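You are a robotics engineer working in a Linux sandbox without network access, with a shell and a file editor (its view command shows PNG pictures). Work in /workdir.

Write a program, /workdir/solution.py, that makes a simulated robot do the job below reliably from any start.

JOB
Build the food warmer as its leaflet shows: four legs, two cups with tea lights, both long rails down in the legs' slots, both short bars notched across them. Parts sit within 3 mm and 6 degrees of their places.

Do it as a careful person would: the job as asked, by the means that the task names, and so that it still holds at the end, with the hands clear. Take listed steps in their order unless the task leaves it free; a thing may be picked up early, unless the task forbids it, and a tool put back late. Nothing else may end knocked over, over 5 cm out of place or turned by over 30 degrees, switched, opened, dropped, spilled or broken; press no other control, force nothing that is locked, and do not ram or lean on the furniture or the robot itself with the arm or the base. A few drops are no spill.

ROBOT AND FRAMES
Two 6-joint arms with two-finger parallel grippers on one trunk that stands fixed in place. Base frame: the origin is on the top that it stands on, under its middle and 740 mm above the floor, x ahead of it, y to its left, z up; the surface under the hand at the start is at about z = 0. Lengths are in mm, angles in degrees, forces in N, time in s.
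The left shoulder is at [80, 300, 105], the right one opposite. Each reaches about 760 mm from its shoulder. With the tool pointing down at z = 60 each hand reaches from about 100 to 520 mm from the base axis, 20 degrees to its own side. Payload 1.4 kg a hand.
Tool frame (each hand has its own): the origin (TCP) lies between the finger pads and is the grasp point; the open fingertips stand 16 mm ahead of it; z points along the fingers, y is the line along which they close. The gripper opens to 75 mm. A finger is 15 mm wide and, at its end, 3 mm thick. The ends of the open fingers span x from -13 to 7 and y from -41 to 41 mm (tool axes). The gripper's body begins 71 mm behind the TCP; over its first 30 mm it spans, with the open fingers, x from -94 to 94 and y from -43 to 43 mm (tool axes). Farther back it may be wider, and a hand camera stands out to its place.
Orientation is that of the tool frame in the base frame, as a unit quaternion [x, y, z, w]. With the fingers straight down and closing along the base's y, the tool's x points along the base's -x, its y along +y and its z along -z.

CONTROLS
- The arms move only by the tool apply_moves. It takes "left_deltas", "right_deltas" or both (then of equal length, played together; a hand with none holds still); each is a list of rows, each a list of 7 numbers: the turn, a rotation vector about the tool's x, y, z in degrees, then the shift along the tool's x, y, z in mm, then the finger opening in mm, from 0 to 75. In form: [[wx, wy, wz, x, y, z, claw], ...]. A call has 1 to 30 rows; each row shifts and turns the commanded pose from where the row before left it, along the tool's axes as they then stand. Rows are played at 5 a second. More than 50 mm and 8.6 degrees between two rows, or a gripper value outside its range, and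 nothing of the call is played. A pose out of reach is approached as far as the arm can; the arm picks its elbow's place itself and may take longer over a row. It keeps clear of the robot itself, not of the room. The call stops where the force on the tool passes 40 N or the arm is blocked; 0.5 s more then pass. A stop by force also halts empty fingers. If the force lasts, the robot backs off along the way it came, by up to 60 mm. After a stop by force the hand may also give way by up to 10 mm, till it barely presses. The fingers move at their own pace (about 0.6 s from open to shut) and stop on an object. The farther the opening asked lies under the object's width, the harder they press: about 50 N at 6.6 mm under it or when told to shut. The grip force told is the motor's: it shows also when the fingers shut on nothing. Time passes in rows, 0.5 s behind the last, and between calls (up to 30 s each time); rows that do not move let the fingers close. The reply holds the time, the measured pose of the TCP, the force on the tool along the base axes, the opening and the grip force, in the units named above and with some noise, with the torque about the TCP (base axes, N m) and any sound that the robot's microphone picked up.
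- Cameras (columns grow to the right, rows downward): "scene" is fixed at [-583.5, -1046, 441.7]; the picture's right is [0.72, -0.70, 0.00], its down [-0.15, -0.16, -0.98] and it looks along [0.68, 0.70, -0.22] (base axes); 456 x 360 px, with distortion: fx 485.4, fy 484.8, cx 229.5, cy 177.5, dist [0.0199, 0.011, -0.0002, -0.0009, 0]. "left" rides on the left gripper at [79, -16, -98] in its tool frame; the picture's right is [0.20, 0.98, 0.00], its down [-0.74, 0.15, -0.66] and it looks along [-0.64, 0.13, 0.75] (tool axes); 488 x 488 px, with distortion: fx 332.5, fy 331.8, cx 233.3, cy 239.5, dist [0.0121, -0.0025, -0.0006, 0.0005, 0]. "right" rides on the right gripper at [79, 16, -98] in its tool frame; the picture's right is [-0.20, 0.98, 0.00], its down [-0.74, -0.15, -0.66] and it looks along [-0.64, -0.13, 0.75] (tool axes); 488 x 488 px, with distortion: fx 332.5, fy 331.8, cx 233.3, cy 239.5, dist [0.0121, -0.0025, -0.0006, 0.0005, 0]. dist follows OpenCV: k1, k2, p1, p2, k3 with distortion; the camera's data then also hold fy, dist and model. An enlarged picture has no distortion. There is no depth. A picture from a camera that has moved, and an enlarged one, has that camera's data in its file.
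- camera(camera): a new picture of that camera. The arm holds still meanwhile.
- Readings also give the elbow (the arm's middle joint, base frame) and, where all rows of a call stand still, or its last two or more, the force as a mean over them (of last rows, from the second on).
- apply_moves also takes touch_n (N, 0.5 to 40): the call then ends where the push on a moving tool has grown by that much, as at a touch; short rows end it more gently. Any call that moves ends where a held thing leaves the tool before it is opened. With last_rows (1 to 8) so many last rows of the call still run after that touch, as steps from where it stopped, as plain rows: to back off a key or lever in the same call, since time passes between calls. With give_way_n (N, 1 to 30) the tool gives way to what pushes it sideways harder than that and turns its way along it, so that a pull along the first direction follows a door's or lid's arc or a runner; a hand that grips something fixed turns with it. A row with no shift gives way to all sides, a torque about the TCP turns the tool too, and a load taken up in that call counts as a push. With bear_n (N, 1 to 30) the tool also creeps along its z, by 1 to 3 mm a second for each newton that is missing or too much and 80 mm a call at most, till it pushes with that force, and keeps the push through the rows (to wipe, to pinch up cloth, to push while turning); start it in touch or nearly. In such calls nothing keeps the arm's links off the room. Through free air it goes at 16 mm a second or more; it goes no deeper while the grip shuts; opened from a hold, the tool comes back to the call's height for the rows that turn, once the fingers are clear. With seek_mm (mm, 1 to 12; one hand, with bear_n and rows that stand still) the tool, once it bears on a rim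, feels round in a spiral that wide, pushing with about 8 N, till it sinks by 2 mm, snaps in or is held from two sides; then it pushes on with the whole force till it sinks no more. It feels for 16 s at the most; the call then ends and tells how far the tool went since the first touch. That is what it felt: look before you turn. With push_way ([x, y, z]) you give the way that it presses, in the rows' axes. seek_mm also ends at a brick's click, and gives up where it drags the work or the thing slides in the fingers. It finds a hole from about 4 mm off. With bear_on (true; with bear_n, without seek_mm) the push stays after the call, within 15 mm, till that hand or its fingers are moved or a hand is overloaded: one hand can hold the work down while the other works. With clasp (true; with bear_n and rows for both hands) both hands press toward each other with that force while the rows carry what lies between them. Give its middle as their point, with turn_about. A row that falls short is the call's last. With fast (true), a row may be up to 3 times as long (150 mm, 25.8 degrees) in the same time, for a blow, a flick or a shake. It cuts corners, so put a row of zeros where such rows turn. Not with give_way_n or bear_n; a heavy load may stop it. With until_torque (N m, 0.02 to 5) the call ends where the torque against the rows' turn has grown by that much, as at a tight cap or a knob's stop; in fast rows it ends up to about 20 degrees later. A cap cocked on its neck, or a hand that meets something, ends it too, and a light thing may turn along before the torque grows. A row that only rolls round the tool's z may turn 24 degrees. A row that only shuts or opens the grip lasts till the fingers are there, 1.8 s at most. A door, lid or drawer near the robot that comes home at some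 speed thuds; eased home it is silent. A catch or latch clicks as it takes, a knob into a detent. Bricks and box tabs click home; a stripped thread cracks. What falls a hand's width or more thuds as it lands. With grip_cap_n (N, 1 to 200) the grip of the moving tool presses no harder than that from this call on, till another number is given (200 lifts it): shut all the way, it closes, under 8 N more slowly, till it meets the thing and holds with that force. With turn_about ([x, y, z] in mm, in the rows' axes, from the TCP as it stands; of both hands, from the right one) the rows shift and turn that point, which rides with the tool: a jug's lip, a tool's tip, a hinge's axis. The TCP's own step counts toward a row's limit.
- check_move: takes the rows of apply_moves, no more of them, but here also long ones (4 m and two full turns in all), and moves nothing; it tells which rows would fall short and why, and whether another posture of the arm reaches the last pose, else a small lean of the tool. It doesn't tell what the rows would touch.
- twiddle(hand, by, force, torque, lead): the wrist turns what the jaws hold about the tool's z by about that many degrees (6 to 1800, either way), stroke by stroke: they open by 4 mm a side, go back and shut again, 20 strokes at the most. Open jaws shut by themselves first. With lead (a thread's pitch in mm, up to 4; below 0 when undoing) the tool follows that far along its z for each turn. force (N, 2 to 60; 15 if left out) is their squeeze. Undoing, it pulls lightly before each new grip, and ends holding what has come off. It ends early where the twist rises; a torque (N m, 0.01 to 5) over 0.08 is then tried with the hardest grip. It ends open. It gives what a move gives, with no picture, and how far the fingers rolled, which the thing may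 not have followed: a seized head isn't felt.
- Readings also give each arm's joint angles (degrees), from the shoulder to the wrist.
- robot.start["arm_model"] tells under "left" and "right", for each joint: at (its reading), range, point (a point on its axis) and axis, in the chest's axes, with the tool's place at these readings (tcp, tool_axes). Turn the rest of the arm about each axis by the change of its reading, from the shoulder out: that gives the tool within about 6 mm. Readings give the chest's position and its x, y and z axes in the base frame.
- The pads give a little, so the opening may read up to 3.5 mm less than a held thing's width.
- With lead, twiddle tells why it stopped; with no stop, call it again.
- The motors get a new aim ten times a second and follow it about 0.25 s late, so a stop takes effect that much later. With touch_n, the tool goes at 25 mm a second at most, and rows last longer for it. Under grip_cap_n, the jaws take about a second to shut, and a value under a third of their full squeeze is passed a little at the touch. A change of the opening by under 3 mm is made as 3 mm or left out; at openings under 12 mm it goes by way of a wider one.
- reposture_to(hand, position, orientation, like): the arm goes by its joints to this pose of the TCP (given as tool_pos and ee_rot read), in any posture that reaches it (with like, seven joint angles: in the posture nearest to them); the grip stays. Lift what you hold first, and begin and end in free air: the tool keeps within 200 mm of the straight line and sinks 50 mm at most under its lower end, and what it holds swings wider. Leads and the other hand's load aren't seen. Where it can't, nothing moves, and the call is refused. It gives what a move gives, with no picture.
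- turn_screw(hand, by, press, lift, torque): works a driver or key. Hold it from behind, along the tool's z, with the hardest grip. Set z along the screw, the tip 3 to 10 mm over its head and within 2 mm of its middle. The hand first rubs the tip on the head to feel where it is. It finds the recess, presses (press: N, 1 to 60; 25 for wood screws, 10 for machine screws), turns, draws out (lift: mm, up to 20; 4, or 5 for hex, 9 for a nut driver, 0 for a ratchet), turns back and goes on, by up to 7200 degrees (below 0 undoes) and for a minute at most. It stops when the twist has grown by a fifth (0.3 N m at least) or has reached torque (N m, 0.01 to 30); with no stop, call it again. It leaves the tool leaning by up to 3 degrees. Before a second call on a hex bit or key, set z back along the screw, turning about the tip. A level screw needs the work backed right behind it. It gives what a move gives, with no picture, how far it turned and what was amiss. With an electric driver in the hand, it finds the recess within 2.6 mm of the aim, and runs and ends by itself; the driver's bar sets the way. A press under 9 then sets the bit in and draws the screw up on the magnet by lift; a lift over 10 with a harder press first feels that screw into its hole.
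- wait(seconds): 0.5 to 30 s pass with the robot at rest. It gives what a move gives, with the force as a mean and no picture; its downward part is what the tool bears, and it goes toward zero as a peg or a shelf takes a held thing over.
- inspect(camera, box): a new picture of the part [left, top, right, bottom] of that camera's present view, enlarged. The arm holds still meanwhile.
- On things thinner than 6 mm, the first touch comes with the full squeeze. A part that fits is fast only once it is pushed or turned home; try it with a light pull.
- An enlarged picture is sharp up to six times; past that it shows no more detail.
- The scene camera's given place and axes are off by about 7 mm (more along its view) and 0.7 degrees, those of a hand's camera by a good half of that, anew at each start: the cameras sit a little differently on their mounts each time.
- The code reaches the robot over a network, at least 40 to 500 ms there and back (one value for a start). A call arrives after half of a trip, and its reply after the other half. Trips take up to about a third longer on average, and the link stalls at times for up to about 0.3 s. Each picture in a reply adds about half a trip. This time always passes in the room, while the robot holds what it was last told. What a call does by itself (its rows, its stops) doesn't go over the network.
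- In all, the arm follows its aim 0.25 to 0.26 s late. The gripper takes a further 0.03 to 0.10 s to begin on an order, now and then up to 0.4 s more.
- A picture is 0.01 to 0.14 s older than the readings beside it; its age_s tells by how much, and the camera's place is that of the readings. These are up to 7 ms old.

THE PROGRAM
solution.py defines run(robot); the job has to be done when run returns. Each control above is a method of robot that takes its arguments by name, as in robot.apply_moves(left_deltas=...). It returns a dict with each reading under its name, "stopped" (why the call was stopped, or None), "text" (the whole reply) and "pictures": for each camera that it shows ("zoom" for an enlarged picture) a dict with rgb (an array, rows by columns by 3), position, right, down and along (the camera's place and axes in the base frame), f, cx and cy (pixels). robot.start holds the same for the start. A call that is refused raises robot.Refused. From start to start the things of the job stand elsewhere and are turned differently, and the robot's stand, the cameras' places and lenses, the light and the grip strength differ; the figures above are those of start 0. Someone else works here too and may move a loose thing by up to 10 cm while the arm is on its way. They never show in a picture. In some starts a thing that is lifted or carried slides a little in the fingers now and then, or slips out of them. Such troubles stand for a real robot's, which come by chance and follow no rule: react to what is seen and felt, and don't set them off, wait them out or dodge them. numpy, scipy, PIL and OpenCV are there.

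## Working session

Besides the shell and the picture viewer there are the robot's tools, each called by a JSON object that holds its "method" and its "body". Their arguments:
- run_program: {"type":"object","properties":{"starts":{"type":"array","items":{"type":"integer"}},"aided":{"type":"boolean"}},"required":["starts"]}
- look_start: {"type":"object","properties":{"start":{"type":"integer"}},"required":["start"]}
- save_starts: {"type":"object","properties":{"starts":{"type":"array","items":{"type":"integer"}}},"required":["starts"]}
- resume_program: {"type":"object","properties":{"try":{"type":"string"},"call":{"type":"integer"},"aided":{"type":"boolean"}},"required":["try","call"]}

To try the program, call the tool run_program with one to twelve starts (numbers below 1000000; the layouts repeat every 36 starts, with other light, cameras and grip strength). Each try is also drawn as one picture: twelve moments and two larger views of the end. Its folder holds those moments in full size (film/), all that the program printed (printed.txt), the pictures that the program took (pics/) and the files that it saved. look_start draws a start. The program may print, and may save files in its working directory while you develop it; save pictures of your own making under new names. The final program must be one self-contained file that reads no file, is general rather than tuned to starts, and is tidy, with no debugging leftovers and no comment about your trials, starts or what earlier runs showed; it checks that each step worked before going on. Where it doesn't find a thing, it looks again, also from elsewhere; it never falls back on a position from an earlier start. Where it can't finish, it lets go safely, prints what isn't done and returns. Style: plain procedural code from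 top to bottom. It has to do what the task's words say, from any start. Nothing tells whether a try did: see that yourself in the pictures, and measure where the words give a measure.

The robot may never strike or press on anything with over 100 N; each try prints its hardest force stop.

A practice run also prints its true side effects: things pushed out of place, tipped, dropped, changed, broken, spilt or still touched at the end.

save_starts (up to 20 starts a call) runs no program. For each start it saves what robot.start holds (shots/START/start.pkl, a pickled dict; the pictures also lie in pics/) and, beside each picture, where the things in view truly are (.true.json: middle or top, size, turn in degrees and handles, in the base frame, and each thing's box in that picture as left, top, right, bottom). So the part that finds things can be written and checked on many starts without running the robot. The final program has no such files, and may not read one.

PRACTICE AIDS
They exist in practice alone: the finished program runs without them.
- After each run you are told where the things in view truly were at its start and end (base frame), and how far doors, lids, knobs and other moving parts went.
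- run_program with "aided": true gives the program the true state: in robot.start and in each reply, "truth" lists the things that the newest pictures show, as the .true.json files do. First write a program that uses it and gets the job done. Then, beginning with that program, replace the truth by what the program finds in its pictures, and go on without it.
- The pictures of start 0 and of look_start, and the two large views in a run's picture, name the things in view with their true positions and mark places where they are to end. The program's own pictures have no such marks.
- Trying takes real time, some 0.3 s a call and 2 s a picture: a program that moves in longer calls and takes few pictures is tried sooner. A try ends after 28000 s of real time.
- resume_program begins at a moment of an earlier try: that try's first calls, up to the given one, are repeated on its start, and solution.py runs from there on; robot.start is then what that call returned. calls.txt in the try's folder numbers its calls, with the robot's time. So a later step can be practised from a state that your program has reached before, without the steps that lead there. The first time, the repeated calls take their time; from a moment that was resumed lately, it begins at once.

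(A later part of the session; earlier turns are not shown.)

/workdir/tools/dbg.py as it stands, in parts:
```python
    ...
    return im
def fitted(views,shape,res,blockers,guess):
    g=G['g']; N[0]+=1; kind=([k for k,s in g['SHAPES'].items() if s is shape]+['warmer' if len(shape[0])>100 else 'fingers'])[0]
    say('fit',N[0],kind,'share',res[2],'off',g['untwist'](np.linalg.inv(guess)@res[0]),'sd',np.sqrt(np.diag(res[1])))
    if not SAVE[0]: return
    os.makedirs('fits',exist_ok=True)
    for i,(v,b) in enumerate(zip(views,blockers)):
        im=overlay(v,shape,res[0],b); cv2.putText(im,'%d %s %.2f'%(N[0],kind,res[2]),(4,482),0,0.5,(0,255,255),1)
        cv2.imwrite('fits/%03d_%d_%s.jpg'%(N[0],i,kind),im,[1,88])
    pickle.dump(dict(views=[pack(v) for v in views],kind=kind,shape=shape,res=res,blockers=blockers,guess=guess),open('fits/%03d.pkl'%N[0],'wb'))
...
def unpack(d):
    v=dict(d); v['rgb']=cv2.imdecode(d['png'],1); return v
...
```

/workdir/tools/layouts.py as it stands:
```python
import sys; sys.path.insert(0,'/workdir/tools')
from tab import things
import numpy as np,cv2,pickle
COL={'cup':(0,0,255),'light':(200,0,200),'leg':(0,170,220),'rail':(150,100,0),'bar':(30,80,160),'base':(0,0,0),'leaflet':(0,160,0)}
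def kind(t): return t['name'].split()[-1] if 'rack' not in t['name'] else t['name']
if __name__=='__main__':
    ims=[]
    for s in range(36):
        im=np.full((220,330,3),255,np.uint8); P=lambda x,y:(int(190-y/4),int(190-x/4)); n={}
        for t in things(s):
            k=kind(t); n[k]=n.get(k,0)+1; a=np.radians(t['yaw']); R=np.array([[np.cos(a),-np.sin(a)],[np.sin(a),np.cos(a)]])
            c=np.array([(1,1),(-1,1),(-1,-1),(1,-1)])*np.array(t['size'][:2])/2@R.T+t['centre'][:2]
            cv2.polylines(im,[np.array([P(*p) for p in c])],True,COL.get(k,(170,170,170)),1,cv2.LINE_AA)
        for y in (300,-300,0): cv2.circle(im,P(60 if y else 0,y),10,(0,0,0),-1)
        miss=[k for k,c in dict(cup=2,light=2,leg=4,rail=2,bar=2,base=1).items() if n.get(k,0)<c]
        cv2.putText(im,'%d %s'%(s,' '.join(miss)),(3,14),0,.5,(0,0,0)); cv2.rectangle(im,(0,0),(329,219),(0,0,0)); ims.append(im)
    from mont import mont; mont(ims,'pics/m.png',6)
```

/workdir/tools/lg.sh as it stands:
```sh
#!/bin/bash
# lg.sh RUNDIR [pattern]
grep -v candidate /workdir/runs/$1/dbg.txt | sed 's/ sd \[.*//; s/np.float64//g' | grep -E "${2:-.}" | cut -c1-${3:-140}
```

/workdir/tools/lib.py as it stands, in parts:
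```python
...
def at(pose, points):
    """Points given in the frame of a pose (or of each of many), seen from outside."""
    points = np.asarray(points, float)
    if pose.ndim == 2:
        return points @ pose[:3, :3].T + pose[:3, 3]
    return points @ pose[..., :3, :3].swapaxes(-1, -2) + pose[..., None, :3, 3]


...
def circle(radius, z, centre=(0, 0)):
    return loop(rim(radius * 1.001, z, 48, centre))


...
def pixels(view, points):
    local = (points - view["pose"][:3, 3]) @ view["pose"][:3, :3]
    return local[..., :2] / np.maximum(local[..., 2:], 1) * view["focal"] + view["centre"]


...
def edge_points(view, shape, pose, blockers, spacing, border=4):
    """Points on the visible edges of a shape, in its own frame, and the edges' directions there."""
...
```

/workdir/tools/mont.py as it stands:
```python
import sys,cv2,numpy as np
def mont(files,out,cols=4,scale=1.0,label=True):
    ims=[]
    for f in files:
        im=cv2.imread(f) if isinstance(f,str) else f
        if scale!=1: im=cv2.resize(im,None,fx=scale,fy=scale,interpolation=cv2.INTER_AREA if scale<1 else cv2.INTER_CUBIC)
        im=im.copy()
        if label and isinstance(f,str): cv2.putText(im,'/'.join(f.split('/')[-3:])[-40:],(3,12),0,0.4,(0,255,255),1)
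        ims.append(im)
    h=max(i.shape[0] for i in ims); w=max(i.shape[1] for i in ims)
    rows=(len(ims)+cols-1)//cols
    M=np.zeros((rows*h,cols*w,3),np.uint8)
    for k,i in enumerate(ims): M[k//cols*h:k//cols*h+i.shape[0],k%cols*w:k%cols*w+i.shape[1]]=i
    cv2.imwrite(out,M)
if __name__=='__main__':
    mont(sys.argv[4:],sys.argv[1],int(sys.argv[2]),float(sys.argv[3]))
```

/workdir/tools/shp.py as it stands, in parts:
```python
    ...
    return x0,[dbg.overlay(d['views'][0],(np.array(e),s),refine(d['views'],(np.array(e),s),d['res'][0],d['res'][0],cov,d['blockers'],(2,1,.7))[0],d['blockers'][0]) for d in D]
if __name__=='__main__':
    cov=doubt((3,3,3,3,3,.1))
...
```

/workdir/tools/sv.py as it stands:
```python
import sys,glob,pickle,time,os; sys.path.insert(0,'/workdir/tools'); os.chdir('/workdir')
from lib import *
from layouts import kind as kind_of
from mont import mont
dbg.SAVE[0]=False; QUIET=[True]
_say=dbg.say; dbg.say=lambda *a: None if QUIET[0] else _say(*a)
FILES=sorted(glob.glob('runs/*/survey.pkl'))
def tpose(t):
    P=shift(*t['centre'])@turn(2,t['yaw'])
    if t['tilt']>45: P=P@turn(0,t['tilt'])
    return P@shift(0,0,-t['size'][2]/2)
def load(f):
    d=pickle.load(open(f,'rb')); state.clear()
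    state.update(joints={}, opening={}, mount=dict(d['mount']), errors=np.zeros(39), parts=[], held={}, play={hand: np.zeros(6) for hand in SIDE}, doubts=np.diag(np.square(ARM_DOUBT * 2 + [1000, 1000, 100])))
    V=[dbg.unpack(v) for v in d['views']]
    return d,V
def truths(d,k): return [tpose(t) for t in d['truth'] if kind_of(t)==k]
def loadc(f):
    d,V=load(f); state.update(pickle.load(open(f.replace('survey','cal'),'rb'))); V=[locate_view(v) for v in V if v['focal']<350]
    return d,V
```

```bash
cd /workdir; tools/lg.sh 021_start0 "TROUBLE|CHECK|PASSED|jobs|gripped" ; tools/lg.sh 021_start0 | tail -32
```

```text
[ 80  133s] jobs cup [('left', 0, (4.3)), ('left', 1, (4.3))]
[ 91  153s] gripped cup 45.80 24.10
[142  215s] PASSED cup 6.10 height 5.14 [ 1.12  0.37  5.14 -0.74 -1.07  4.62]
[167  242s] PASSED cup 6.10 height 0.55 [-0.85  0.13  0.55 -0.04 -0.11 -0.11]
[173  248s] CHECK cup 0.72 [-0.52 -0.29  0.77  0.14 -0.04 -0.08]
[173  249s] jobs cup [('left', 1, (4.6))]
[182  258s] gripped cup 45.80 24.50
[188  269s] TROUBLE the base is no longer where it was
[227  322s] PASSED cup 6.10 height 0.61 [ 0.15  0.4   0.61 -0.11 -0.36 -0.16]
[233  329s] CHECK cup 0.75 [ 0.11  0.64  0.59  0.14 -0.07 -0.  ]
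[233  329s] jobs light [('right', 2, (5.5)), ('left', 3, (5.5))]
[243  340s] gripped light 37.20 13.10
[261  363s] PASSED light 15 height 3.60 [ 1.17  0.45  3.6  -0.12 -0.48  0.1 ]
[267  371s] CHECK light 0.79 [ 0.72  1.68  0.03  0.38 -0.29 -0.03]
[267  371s] jobs light [('left', 2, (5.7))]
[278  383s] gripped light 37.00 12.00
[293  407s] PASSED light 15 height 0.86 [ 0.55 -0.69  0.86  0.39 -0.47 -0.23]
[299  414s] CHECK light 0.76 [ 0.42 -0.52  0.25  0.22 -0.21 -0.13]
[299  415s] jobs leg [('left', 4, (2.6)), ('left', 5, (2.2)), ('left', 6, (2.3)), ('left', 7, (2.3))]
[310  428s] gripped leg 17.60 50.50
[349  472s] PASSED leg 22 height 0.28 [ 1.12 -0.21  0.15  0.1  -1.05 -0.32]
[355  478s] CHECK leg 0.79 [-0.06 -0.42 -0.25 -0.14  0.27 -0.17]
[355  479s] jobs leg [('left', 5, (2.0)), ('left', 6, (2.1)), ('left', 7, (2.3))]
[366  489s] gripped leg 17.60 50.40
[372  500s] TROUBLE the base is no longer where it was
[415  558s] PASSED leg 22 height 0.88 [-0.66  0.15  0.88 -0.27  0.01  0.03]
[421  565s] CHECK leg 0.77 [ 0.16  0.3   0.32 -0.04 -0.4   0.55]
[421  565s] jobs leg [('left', 5, (1.9)), ('left', 6, (2.0))]
[431  577s] gripped leg 17.60 49.90
[452  600s] PASSED leg 22 height 0.37 [-0.11  1.94  0.33  0.65  0.34 -0.67]
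[458  607s] CHECK leg 0.70 [ 0.12  2.41 -4.37 -0.14 -0.01 -0.41]
[458  607s] TROUBLE a leg does not sit in its place
[458  607s] jobs leg [('left', 5, (2.2)), ('left', 6, (2.2))]
[473  620s] gripped leg 17.60 49.50
[550  689s] PASSED leg 22 height 0.11 [-0.18  0.38  0.08  0.26 -0.26  0.11]
[556  695s] CHECK leg 0.75 [-0.42  0.78 -0.89  0.49  0.02  0.25]
[556  695s] jobs leg [('left', 6, (2.0))]
[572  708s] gripped leg 17.60 49.80
[596  735s] PASSED leg 22 height -0.35 [-0.25  2.57 -0.38  0.81 -0.29 -0.77]
[602  742s] CHECK leg 0.72 [-0.27  2.74 -3.57  0.49  0.31  0.97]
[602  742s] TROUBLE a leg does not sit in its place
[602  742s] jobs leg [('left', 6, (2.1))]
[614  754s] gripped leg 17.60 50.00
[648  788s] PASSED leg 22 height 0.44 [ 2.76  0.74  0.21  0.63 -1.83  0.49]
[654  794s] CHECK leg 0.70 [ 2.07  0.64 -3.78  0.02  0.44 -0.54]
[654  794s] TROUBLE a leg does not sit in its place
[654  794s] jobs leg [('left', 6, (2.1))]
[666  805s] gripped leg 17.60 49.40
[703  841s] PASSED leg 22 height 0.39 [ 2.58  0.33  0.17  0.32 -1.74  0.22]
[709  847s] CHECK leg 0.68 [ 1.82  0.19 -2.3  -0.17 -0.14 -0.5 ]
[709  847s] jobs rail [('left', 8, (3.5)), ('right', 9, (2.7))]
[721  859s] gripped rail 5.70 50.40
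[743  891s] PASSED rail 14 height 0.68 [ 1.56  0.63 -0.28 -0.21 -0.61  0.13]
[749  898s] CHECK rail 0.72 [ 0.76  0.9  -2.42 -0.05 -0.82 -0.49]
[749  898s] TROUBLE a rail does not sit in its place
[749  898s] jobs rail [('left', 8, (2.0)), ('left', 9, (1.8))]
[761  909s] gripped rail 5.20 50.20
[767  916s] TROUBLE the base is no longer where it was
[830  981s] PASSED rail 14 height 1.66 [1.63 0.71 0.86 0.27 0.51 0.11]
[836  987s] CHECK rail 0.78 [-0.35  0.32 -0.21  0.17  0.11 -0.07]
[836  987s] jobs rail [('right', 9, (2.7))]
[851 1002s] gripped rail 5.70 50.00
[897 1052s] PASSED rail 14 height -0.06 [ 1.07 -0.34 -0.88  0.08  0.52 -0.28]
[903 1058s] CHECK rail 0.79 [ 0.17  1.94 -0.02  4.1  -0.47 -0.16]
[903 1059s] jobs bar [('right', 10, (2.7)), ('left', 11, (2.9))]
[921 1078s] gripped bar 5.70 50.20
[927 1089s] TROUBLE the base is no longer where it was
[892 1047s] fit 374 rail share 0.81 off [ 0.01  0.    0.08  0.02 -0.05 -0.  ]
[892 1047s] fit 375 warmer share 0.58 off [-1.2   1.42  0.71  0.17  0.32 -0.02]
[892 1047s] hover [-0.56 -0.24 -0.63  0.5   0.32 -0.17]
[893 1048s] stroke [-0.99 -0.04 12.23  1.22  0.44 -0.08]
[894 1049s] stroke [-1.2   0.1   6.46  1.93  1.   -0.09]
[895 1050s] down [ 1.26  0.06  0.02  0.02  0.07 -0.13]
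[897 1052s] fit 376 rail share 0.83 off [-0.05 -0.02 -0.46  0.16  0.48 -0.07]
[897 1052s] fit 377 warmer share 0.56 off [-1.15  0.59  0.93  0.04  0.24  0.06]
[897 1052s] PASSED rail 14 height -0.06 [ 1.07 -0.34 -0.88  0.08  0.52 -0.28]
[903 1058s] fit 378 rail share 0.79 off [ 0.03 -1.76 -1.14 -4.    0.56 -0.34]
[903 1058s] fit 379 warmer share 0.61 off [ 0.11  0.41 -0.42 -0.06  0.11 -0.1 ]
[903 1058s] CHECK rail 0.79 [ 0.17  1.94 -0.02  4.1  -0.47 -0.16]
[903 1058s] CK 903 placed 10 held []
[903 1059s] jobs bar [('right', 10, (2.7)), ('left', 11, (2.9))]
[903 1059s] travel right gap 30 0 1 0 [-60. -36.   8.  81.  24. 108.]
[906 1063s] travel left gap 30 0 1 2 [-73.78  24.45 -10.72  66.93 -10.52  28.81]
[910 1068s] fit 380 bar share 0.71 off [ 0.5   0.24 -2.18  5.2  -0.33  0.16]
[911 1069s] fit 381 bar share 0.57 off [-0.1  -1.26 -4.8   0.64 -1.41 -0.3 ]
[911 1069s] sight 0.57 bar(141,-108) e[ 2.  1. -6.] y-1 t3
[913 1071s] fit 382 bar share 0.75 off [ 1.42  0.82  1.75 -3.42  1.59 -0.04]
[914 1072s] fit 383 bar share 0.49 off [-1.   -1.29  0.66 -0.33 -0.95 -0.34]
[914 1072s] sight 0.49 bar(141,-108) e[ 2.  1. -3.] y-1 t2
[918 1074s] settle 4 [ 0.14  0.13 -0.06  0.21  0.43 -0.14]
[920 1076s] settle 1 [-0.65  0.38 -0.16 -0.13 -0.15  0.2 ]
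[921 1078s] gripped bar 5.70 50.20
[922 1080s] CK 922 placed 10 held [('left', 'bar')]
[922 1080s] travel left gap 30 9 1 1 [-40.85  19.47 -17.69  81.56   9.32 -48.77]
[927 1088s] fit 384 bar share 0.76 off [2.51 0.52 2.06 0.18 0.6  0.32]
[927 1089s] fit 385 warmer share 0.35 off [-3.24 -2.52 -1.54  0.29  0.65 -0.21]
[927 1089s] fit 386 warmer share 0.35 off [-3.33 -2.42 -1.65  0.32  0.69 -0.21]
[927 1089s] TROUBLE the base is no longer where it was
[927 1089s] travel left gap 30 2 1 0 [  60.  -36.    8.   81.  -24. -108.]
```

```bash
cd /workdir && for s in 3 7 10; do echo == $s; tools/lg.sh 021_start$s "TROUBLE|CHECK|PASSED" 120; done
```

```text
== 3
[120  199s] PASSED cup 6.10 height 0.54 [ 0.15  0.25  0.54  0.09 -0.15 -0.32]
[126  207s] CHECK cup 0.72 [ 0.16  0.53  0.65  0.09 -0.04  0.29]
[160  255s] PASSED cup 6.10 height 0.44 [0.49 0.7  0.44 0.13 0.24 0.63]
[166  263s] CHECK cup 0.77 [0.11 0.94 0.49 0.14 0.04 0.21]
[204  313s] PASSED light 15 height 3.52 [ 1.39  0.18  3.52 -0.2  -0.1  -0.3 ]
[210  321s] CHECK light 0.78 [ 0.95  1.14  0.21  0.32 -0.16 -0.21]
[248  374s] PASSED light 15 height 2.12 [-0.83 -0.27  2.12 -0.16  0.23 -0.26]
[254  384s] CHECK light 0.78 [-1.74  0.31  1.43 -0.57  0.47 -0.19]
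[299  448s] PASSED leg 22 height 0.10 [ 0.33  0.37  0.07  0.22 -0.24 -0.04]
[305  456s] CHECK leg 0.70 [ 1.38  0.49 -0.67 -0.23 -0.56 -0.27]
[351  512s] PASSED leg 22 height -0.32 [ 2.1   0.68 -0.51  0.19 -1.5   0.17]
[357  519s] CHECK leg 0.72 [ 0.55  0.23 -0.23  0.13 -0.16 -0.19]
[448  619s] PASSED leg 22 height 19.82 [-1.25  0.59 19.76  2.26 -0.49 -0.79]
[476  647s] PASSED leg 22 height 19.97 [-0.4   0.94 19.89  2.27 -0.63 -0.48]
[537  706s] PASSED leg 22 height 20.13 [-1.25  1.03 20.05  2.31 -0.61 -0.04]
[604  771s] PASSED leg 22 height 20.16 [-1.14  0.22 20.08  2.33 -0.66 -0.39]
[682  844s] PASSED leg 22 height 19.90 [-0.64  0.31 19.85  1.7   0.33 -1.  ]
[736  899s] PASSED leg 22 height 18.84 [-0.53 -0.51 18.83 -0.04 -0.11 -0.65]
[742  906s] CHECK leg 0.50 [-2.4   0.46 -0.11 -1.24  2.57 -0.7 ]
[780  948s] PASSED leg 22 height -0.06 [-0.76  0.89 -0.08  0.77  0.17 -0.13]
[786  956s] CHECK leg 0.77 [-0.39  0.89 -0.7   0.52  0.12  0.05]
[824 1000s] PASSED rail 14 height -0.99 [ 0.85 -0.46 -2.52  0.93  0.98  0.25]
[830 1007s] CHECK rail 0.77 [ 2.68  2.35  0.93  4.3  -0.33  0.17]
[830 1007s] TROUBLE a rail does not sit in its place
[863 1044s] PASSED rail 14 height -0.30 [ 0.41 -0.19 -0.83 -0.05  0.34 -0.23]
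[869 1051s] CHECK rail 0.77 [ 2.29  0.49  0.67  0.06 -0.34 -0.44]
[974 1156s] PASSED rail 14 height -0.96 [-1.49  0.48 -2.21  0.02  0.8   0.03]
[980 1163s] CHECK rail 0.49 [ 0.65 -6.06 -4.59  0.74 -1.48  4.66]
[980 1163s] TROUBLE a rail does not sit in its place
[1041 1226s] PASSED rail 14 height -1.22 [-0.19 -0.74 -3.12  0.19  1.22 -0.14]
[1047 1233s] CHECK rail 0.62 [ 0.31  1.77 -0.79  1.63 -1.98 -0.85]
[1047 1233s] TROUBLE a rail does not sit in its place
[1138 1329s] PASSED rail 14 height 3.98 [-2.66 -0.24 -4.03 -0.03  5.13 -0.27]
[1156 1350s] PASSED rail 4 height 0.22 [-0.7   0.19 -0.68  0.7   0.57 -0.08]
[1162 1356s] CHECK rail 0.53 [ 0.91 -1.76 -6.11  0.53 -1.93  1.95]
[1162 1356s] TROUBLE a rail does not sit in its place
[1243 1435s] PASSED rail 14 height -0.64 [-1.77  0.35 -1.84  0.25  0.77 -0.09]
[1249 1442s] CHECK rail 0.51 [ 1.   -2.54 -3.36  0.6  -1.01  1.96]
[1249 1442s] TROUBLE a rail does not sit in its place
[1335 1528s] PASSED rail 14 height -0.84 [-0.87  0.33 -3.85  0.1   1.93 -0.08]
[1341 1536s] CHECK rail 0.51 [ 0.83 -2.2  -3.44  0.71 -0.45  1.82]
[1341 1536s] TROUBLE a rail does not sit in its place
[1421 1619s] PASSED rail 14 height 3.64 [-2.96 -0.14 -3.2   0.39  4.38 -0.16]
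[1441 1646s] PASSED rail 4 height -1.66 [ 0.82  0.13 -2.87  1.02  0.77  0.13]
[1447 1653s] CHECK rail 0.53 [ 1.43 -1.6  -6.72  0.51 -2.63  1.54]
[1447 1653s] TROUBLE a rail does not sit in its place
[1490 1713s] PASSED rail 14 height -2.97 [-0.26 -1.11 -3.66  0.18  0.44 -0.14]
[1496 1722s] CHECK rail 0.56 [ 0.2  -0.64 -4.25  0.83 -2.    1.13]
[1496 1722s] TROUBLE a rail does not sit in its place
== 7
[ 87  153s] TROUBLE a cup is no longer where it was
[138  232s] PASSED cup 6.10 height 1.32 [-0.96 -0.56  1.32  0.39 -0.46 -0.18]
[144  240s] CHECK cup 0.70 [-0.72  0.01  0.52 -0.12 -0.09  0.13]
[180  298s] PASSED cup 6.10 height 6.47 [-0.24  0.43  6.47 -0.83  0.04  1.57]
[191  314s] PASSED cup 6.10 height 3.69 [-0.7  -0.2   3.69  0.4   0.1  -2.36]
[197  321s] CHECK cup 0.75 [ 0.07  0.42  0.32 -0.2   0.11 -0.11]
[226  362s] PASSED light 15 height 0.63 [ 0.63 -0.99  0.63 -0.09 -0.26  0.14]
[232  369s] CHECK light 0.83 [-1.    0.55  0.32  0.05  0.03 -0.07]
[269  418s] PASSED light 15 height 1.28 [ 0.03 -0.52  1.28 -0.09  0.21 -0.12]
[275  425s] CHECK light 0.82 [-1.11  0.48  0.33  0.06 -0.07 -0.23]
[315  480s] PASSED leg 22 height 0.14 [ 0.59  0.01  0.06  0.26 -0.64  0.11]
[321  487s] CHECK leg 0.77 [-0.7   0.33 -0.64 -0.01  0.72 -0.39]
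[375  553s] PASSED leg 22 height -1.53 [-0.58  3.06 -1.62  1.04  0.69  0.1 ]
[381  561s] CHECK leg 0.73 [-0.16 -1.58 -3.58  0.44 -0.06  0.41]
[381  561s] TROUBLE a leg does not sit in its place
[434  622s] PASSED leg 22 height -0.08 [-0.59  0.76 -0.09  0.51  0.12  0.11]
[440  629s] CHECK leg 0.77 [ 0.2   1.44 -1.64  1.18 -0.07  0.33]
[460  660s] TROUBLE something is in the way of the left hand
[483  689s] TROUBLE something is in the way of the left hand
[497  707s] TROUBLE something is in the way of the left hand
[511  724s] TROUBLE something is in the way of the left hand
[565  786s] TROUBLE something is in the way of the left hand
[568  797s] TROUBLE the left arm did not get through: stopped in row 21 (left hand): the arm was blocked; the commanded 
== 10
[167  242s] PASSED cup 6.10 height 0.69 [ 0.46 -0.31  0.69 -0.24 -0.55  0.12]
[173  248s] CHECK cup 0.80 [ 0.56 -0.37  0.69  0.01  0.02 -0.  ]
[227  316s] PASSED cup 6.10 height 0.67 [-0.07 -0.14  0.67 -0.18 -0.13 -0.28]
[233  324s] CHECK cup 0.75 [ 0.29  0.03  0.47  0.17 -0.04 -0.03]
[279  373s] PASSED light 15 height 2.25 [-1.03 -1.8   2.25 -0.28 -0.27 -0.29]
[285  381s] CHECK light 0.81 [ 0.22 -1.3   0.18 -0.23  0.41 -0.01]
[319  424s] PASSED light 15 height 1.63 [ 0.13  0.46  1.63  0.12 -0.26  0.09]
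[325  430s] CHECK light 0.81 [ 0.98  0.43  0.42  0.34  0.08 -0.02]
[369  482s] PASSED leg 22 height 0.17 [ 0.13 -0.04  0.14 -0.11 -0.25  0.38]
[375  488s] CHECK leg 0.75 [-0.09 -0.24  0.4   0.1  -0.26  0.  ]
[467  580s] PASSED leg 22 height -0.71 [ 1.74  0.27 -0.72 -0.47  0.12 -0.38]
[473  586s] CHECK leg 0.78 [-0.36  0.03 -0.15 -0.02  0.42  0.1 ]
[527  641s] PASSED leg 22 height -1.20 [-0.89  3.59 -1.22  1.66  0.18 -0.24]
[533  647s] CHECK leg 0.77 [ 0.73 -1.38 -2.8   0.74  0.1  -0.48]
[533  647s] TROUBLE a leg does not sit in its place
[562  678s] PASSED leg 22 height 1.78 [ 1.83 -0.25  1.56  0.08 -1.77 -0.7 ]
[568  684s] CHECK leg 0.73 [ 1.14 -0.41 -2.37  0.04  0.65 -0.4 ]
[649  759s] PASSED leg 22 height 1.02 [-0.57  1.24  1.01 -0.54 -0.05 -0.39]
[655  766s] CHECK leg 0.79 [ 0.72 -1.23 -2.79  0.68  0.03 -0.57]
[655  766s] TROUBLE a leg does not sit in its place
[698  809s] PASSED leg 22 height -0.12 [ 1.65 -0.09 -0.29  0.21 -1.36 -0.07]
[704  816s] CHECK leg 0.70 [ 1.23 -0.34 -1.38  0.08  0.2  -0.05]
[749  873s] PASSED rail 14 height 0.45 [ 0.58  0.09  0.22 -0.7  -0.15 -0.19]
[755  879s] CHECK rail 0.77 [ 5.19 -0.02 -3.37 -0.22 -0.76  0.03]
[755  879s] TROUBLE a rail does not sit in its place
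[788  915s] PASSED rail 14 height 3.07 [ 0.65 -0.1   2.34 -1.02  0.46  0.13]
[801  930s] PASSED rail 4 height -1.54 [ 1.63  0.66 -2.7   0.59  0.74 -0.04]
[807  936s] CHECK rail 0.79 [ 2.53 -0.45 -3.64  0.14 -0.86 -0.09]
[807  936s] TROUBLE a rail does not sit in its place
[846  976s] PASSED rail 14 height 1.06 [ 1.75  0.11  1.04 -0.69  0.01  0.18]
[852  981s] CHECK rail 0.79 [ 2.47 -0.54 -2.7   0.26 -0.55  0.4 ]
[852  981s] TROUBLE a rail does not sit in its place
[867  994s] TROUBLE the left arm did not get through: stopped in row 10 (left hand): the held thing left the tool; the c
[906 1029s] TROUBLE the fingers missed a rail
[936 1065s] TROUBLE something is in the way of the left hand
```

```bash
cd /workdir && tools/lg.sh 021_start0 | awk -F'[][ ]+' '$2>=445 && $2<=458' ; tools/lg.sh 021_start3 | awk -F'[][ ]+' '($2>=430 && $2<=450) || ($2>=725 && $2<=742)'
```

```text
[445  593s] settle 1 [ 0.35 -0.57 -0.24 -0.22  0.03  0.03]
[447  594s] fit 243 leg share 0.68 off [-0.01  0.03 -0.05 -0.06 -0.03 -0.08]
[447  594s] fit 244 warmer share 0.61 off [ 0.41 -0.85  0.55 -0.18 -0.09 -0.3 ]
[447  595s] hover [ 0.09  0.49  0.19  0.19 -0.02  0.08]
[448  596s] stroke [-0.9   0.83 18.06  0.04  0.66  0.37]
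[449  597s] down [ 0.42  0.77 11.47  0.42 -0.27  0.04]
[450  599s] down [ 0.33  0.79  0.22 -0.18  0.13 -0.15]
[452  600s] fit 245 leg share 0.73 off [-0.24  1.39 -0.11  0.74  0.23 -0.21]
[452  600s] fit 246 warmer share 0.57 off [ 0.26 -0.04  0.2  -0.26 -0.07  0.08]
[452  600s] PASSED leg 22 height 0.37 [-0.11  1.94  0.33  0.65  0.34 -0.67]
[458  606s] fit 247 leg share 0.70 off [-0.33  2.6  -3.76 -0.08 -0.05 -0.5 ]
[458  607s] fit 248 warmer share 0.58 off [-0.14 -0.02  0.93 -0.17 -0.11 -0.02]
[458  607s] CHECK leg 0.70 [ 0.12  2.41 -4.37 -0.14 -0.01 -0.41]
[458  607s] TROUBLE a leg does not sit in its place
[458  607s] CK 458 placed 6 held []
[458  607s] jobs leg [('left', 5, (2.2)), ('left', 6, (2.2))]
[458  607s] travel left gap 30 0 1 0 [-42.35   3.61   5.87  75.29   7.53 -49.55]
[442  612s] settle 15 [ 0.05 -0.17  0.04  1.1   1.02  0.22]
[444  614s] fit 225 leg share 0.69 off [-0.04  0.02  0.   -0.01  0.09 -0.07]
[444  614s] fit 226 warmer share 0.59 off [ 1.32  0.85  0.9   0.03 -0.13  0.12]
[444  614s] hover [-0.53 -0.27 -0.14 -1.11 -1.   -0.28]
[445  615s] stroke [-1.04 -0.79 18.28 -2.22 -0.94 -0.46]
[446  617s] down [-0.98 -1.32 18.53  0.42 -0.57 -0.65]
[448  619s] fit 227 leg share 0.72 off [-0.14  0.83  0.98  1.72  0.24 -0.09]
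[448  619s] fit 228 warmer share 0.57 off [ 1.1  -0.35  0.24 -0.09  0.03  0.17]
[448  619s] PASSED leg 22 height 19.82 [-1.25  0.59 19.76  2.26 -0.49 -0.79]
[730  893s] settle 10 [ 0.01 -0.24 -0.12  0.33  0.9   0.08]
[732  894s] fit 269 leg share 0.68 off [-0.   -0.    0.01  0.01 -0.01  0.04]
[732  894s] fit 270 warmer share 0.58 off [ 0.32 -0.16  0.46 -0.01 -0.05 -0.08]
[732  894s] hover [ 0.02  0.07  0.2  -0.3  -0.84  0.06]
[733  896s] stroke [-0.57 -0.3  19.59 -0.71 -0.78  0.08]
[734  897s] down [-0.62 -0.53 18.18  0.12  0.11 -0.47]
[736  899s] fit 271 leg share 0.71 off [ 0.03 -0.18 -0.   -0.12 -0.08 -0.11]
[736  899s] fit 272 warmer share 0.56 off [ 0.12 -0.23 -0.37  0.03  0.08 -0.01]
[736  899s] PASSED leg 22 height 18.84 [-0.53 -0.51 18.83 -0.04 -0.11 -0.65]
[742  906s] fit 273 leg share 0.50 off [-2.34  1.35  0.49 -1.36  2.42 -0.83]
[742  906s] fit 274 warmer share 0.62 off [ 0.33  0.43  0.34 -0.1  -0.06 -0.14]
[742  906s] CHECK leg 0.50 [-2.4   0.46 -0.11 -1.24  2.57 -0.7 ]
[742  906s] CK 742 placed 7 held []
[742  906s] jobs leg [('left', 5, (1.9))]
[742  906s] travel left gap 30 0 1 0 [-3.37 15.97 -7.06 70.6  -6.23 18.15]
```

```bash
cd /workdir && python - <<'E'
import sys,glob,cv2; sys.path.insert(0,'tools')
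from mont import mont
def g(d,n,i=0): return cv2.imread(glob.glob(f'runs/{d}/fits/{n:03d}_{i}_*.jpg')[0])
mont([g('021_start0',n) for n in (243,245,247,248)]+[g('021_start3',n) for n in (225,226,227,228,271,272,273)]+[g('021_start3',274,1)],'pics/m.png',4)
E
```

```text
(no output)
```

View /workdir/pics/m.png

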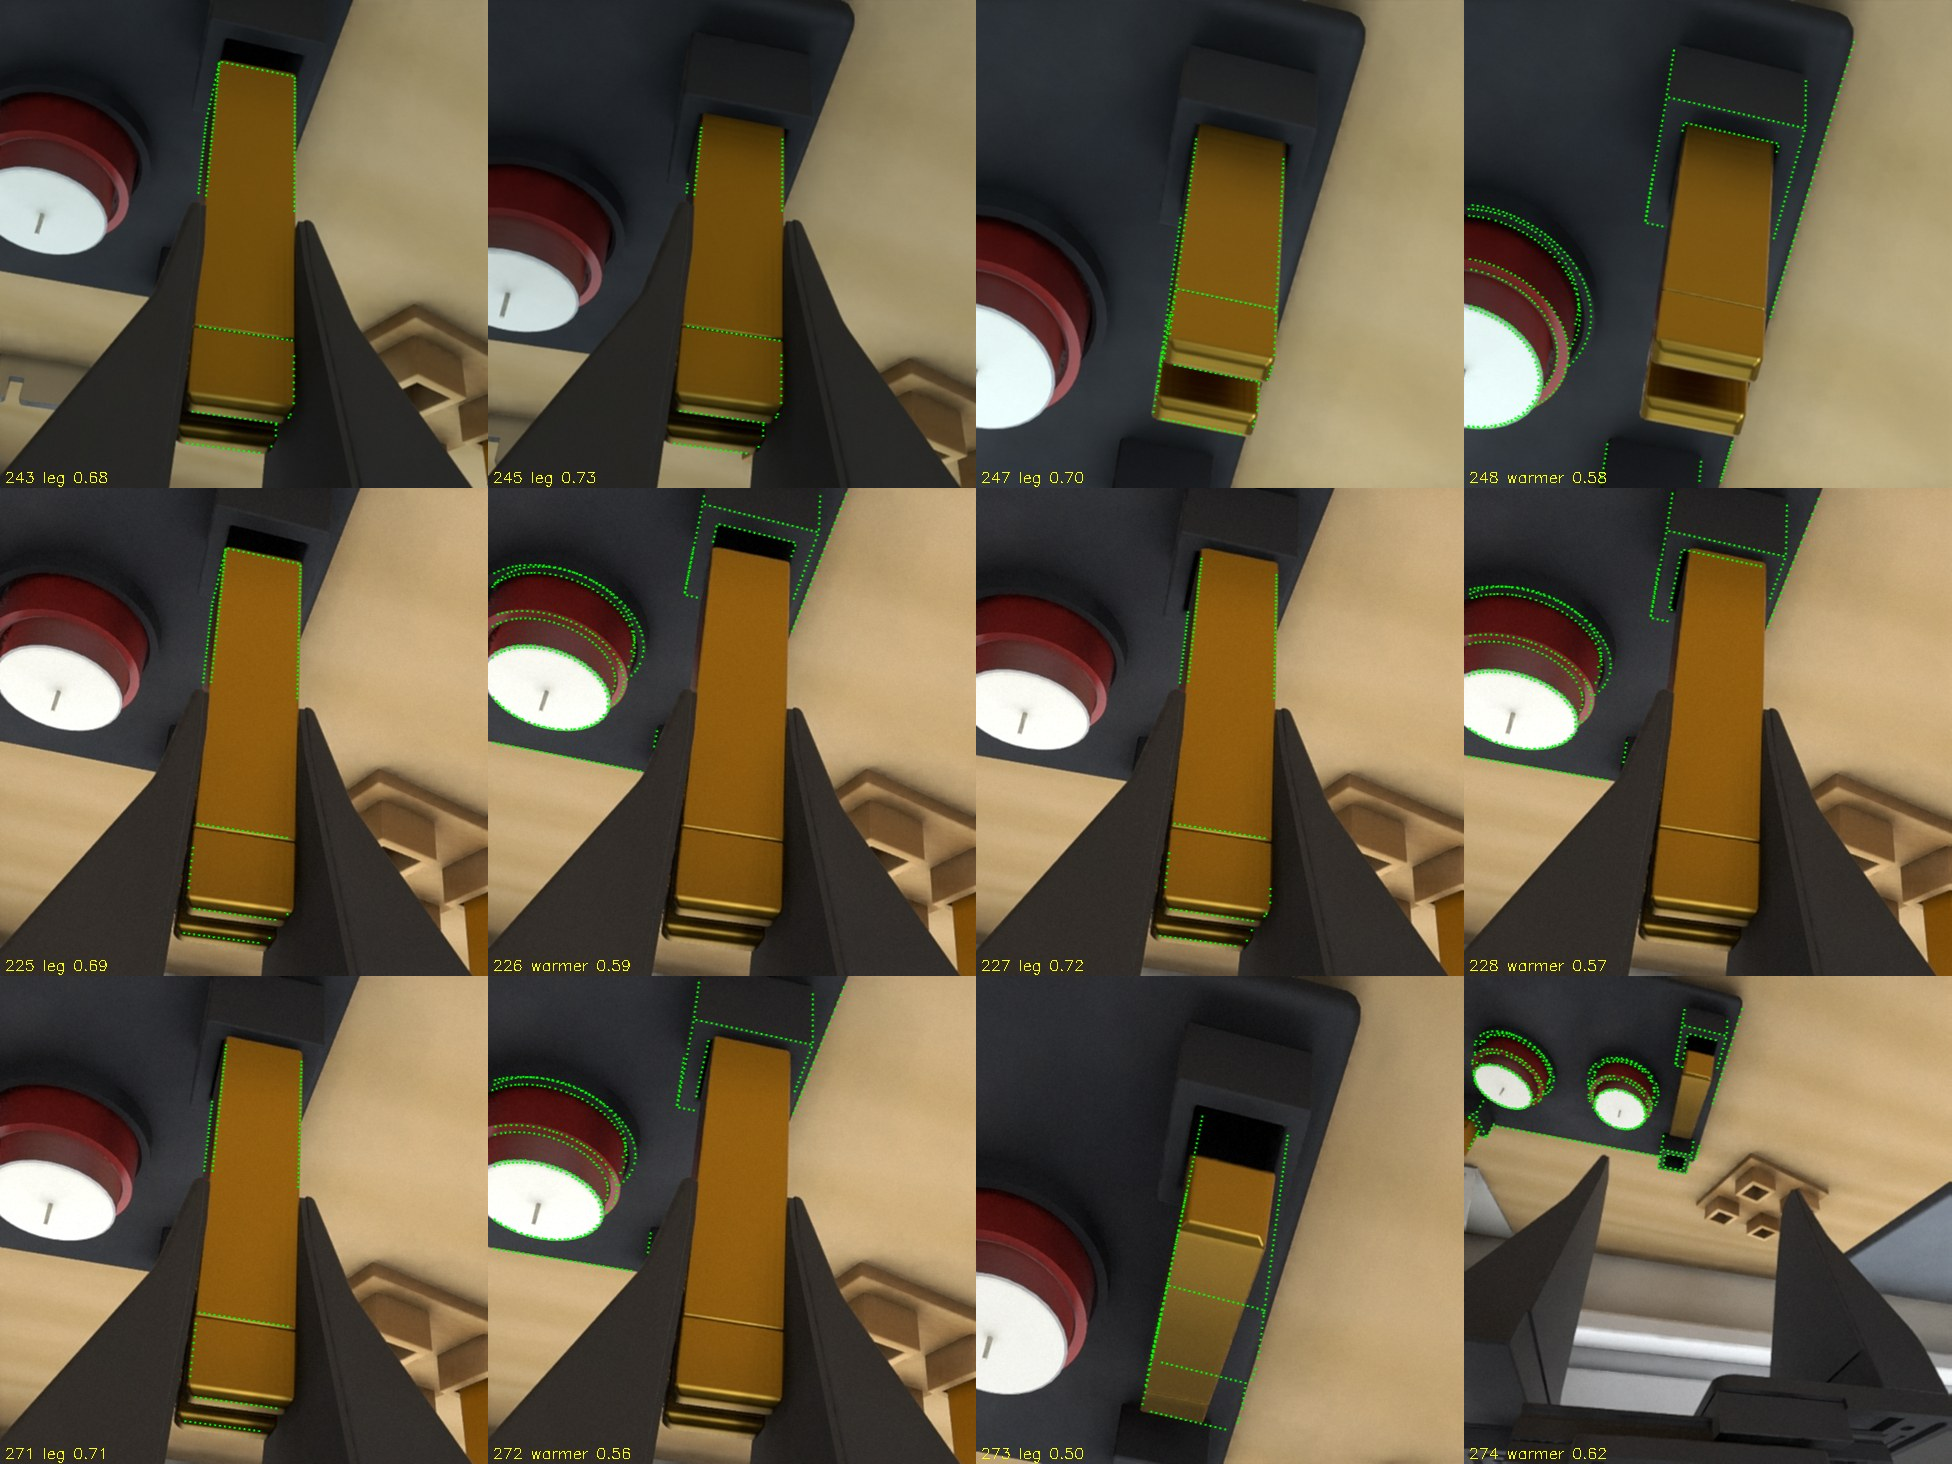

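```bash
cd /workdir && cat > tools/zm.py <<'E'
import sys,pickle,cv2,numpy as np; sys.path.insert(0,'/workdir/tools')
from sv import *
def crop(d,n,x0,y0,w,h,k=4,gamma=.7,over=None,i=0):
    f=pickle.load(open(f'runs/{d}/fits/{n:03d}.pkl','rb')); v=dbg.unpack(f['views'][i])
    im=v['rgb'][y0:y0+h,x0:x0+w,::-1]; im=(255*(im/255.)**gamma).astype(np.uint8); im=cv2.resize(im,None,fx=k,fy=k,interpolation=cv2.INTER_CUBIC)
    if over:
        P,D=edge_points(v,f['shape'],f['res'][0],f['blockers'][i],4)
        for u in (pixels(v,at(f['res'][0],P))-(x0,y0)+.5)*k-.5: cv2.circle(im,(int(u[0]),int(u[1])),1,(0,255,0),-1)
    return im
if __name__=='__main__':
    a=[crop('021_start0',247,160,270,160,180),crop('021_start3',225,160,300,160,180),crop('021_start3',225,180,20,160,180)]
    b=[crop('021_start0',247,160,270,160,180,over=1),crop('021_start3',225,160,300,160,180,over=1),crop('021_start3',225,180,20,160,180,over=1)]
    cv2.imwrite('pics/m.png',np.vstack([np.hstack(a),np.hstack(b)]))
E
python tools/zm.py
```

```text
(no output)
```

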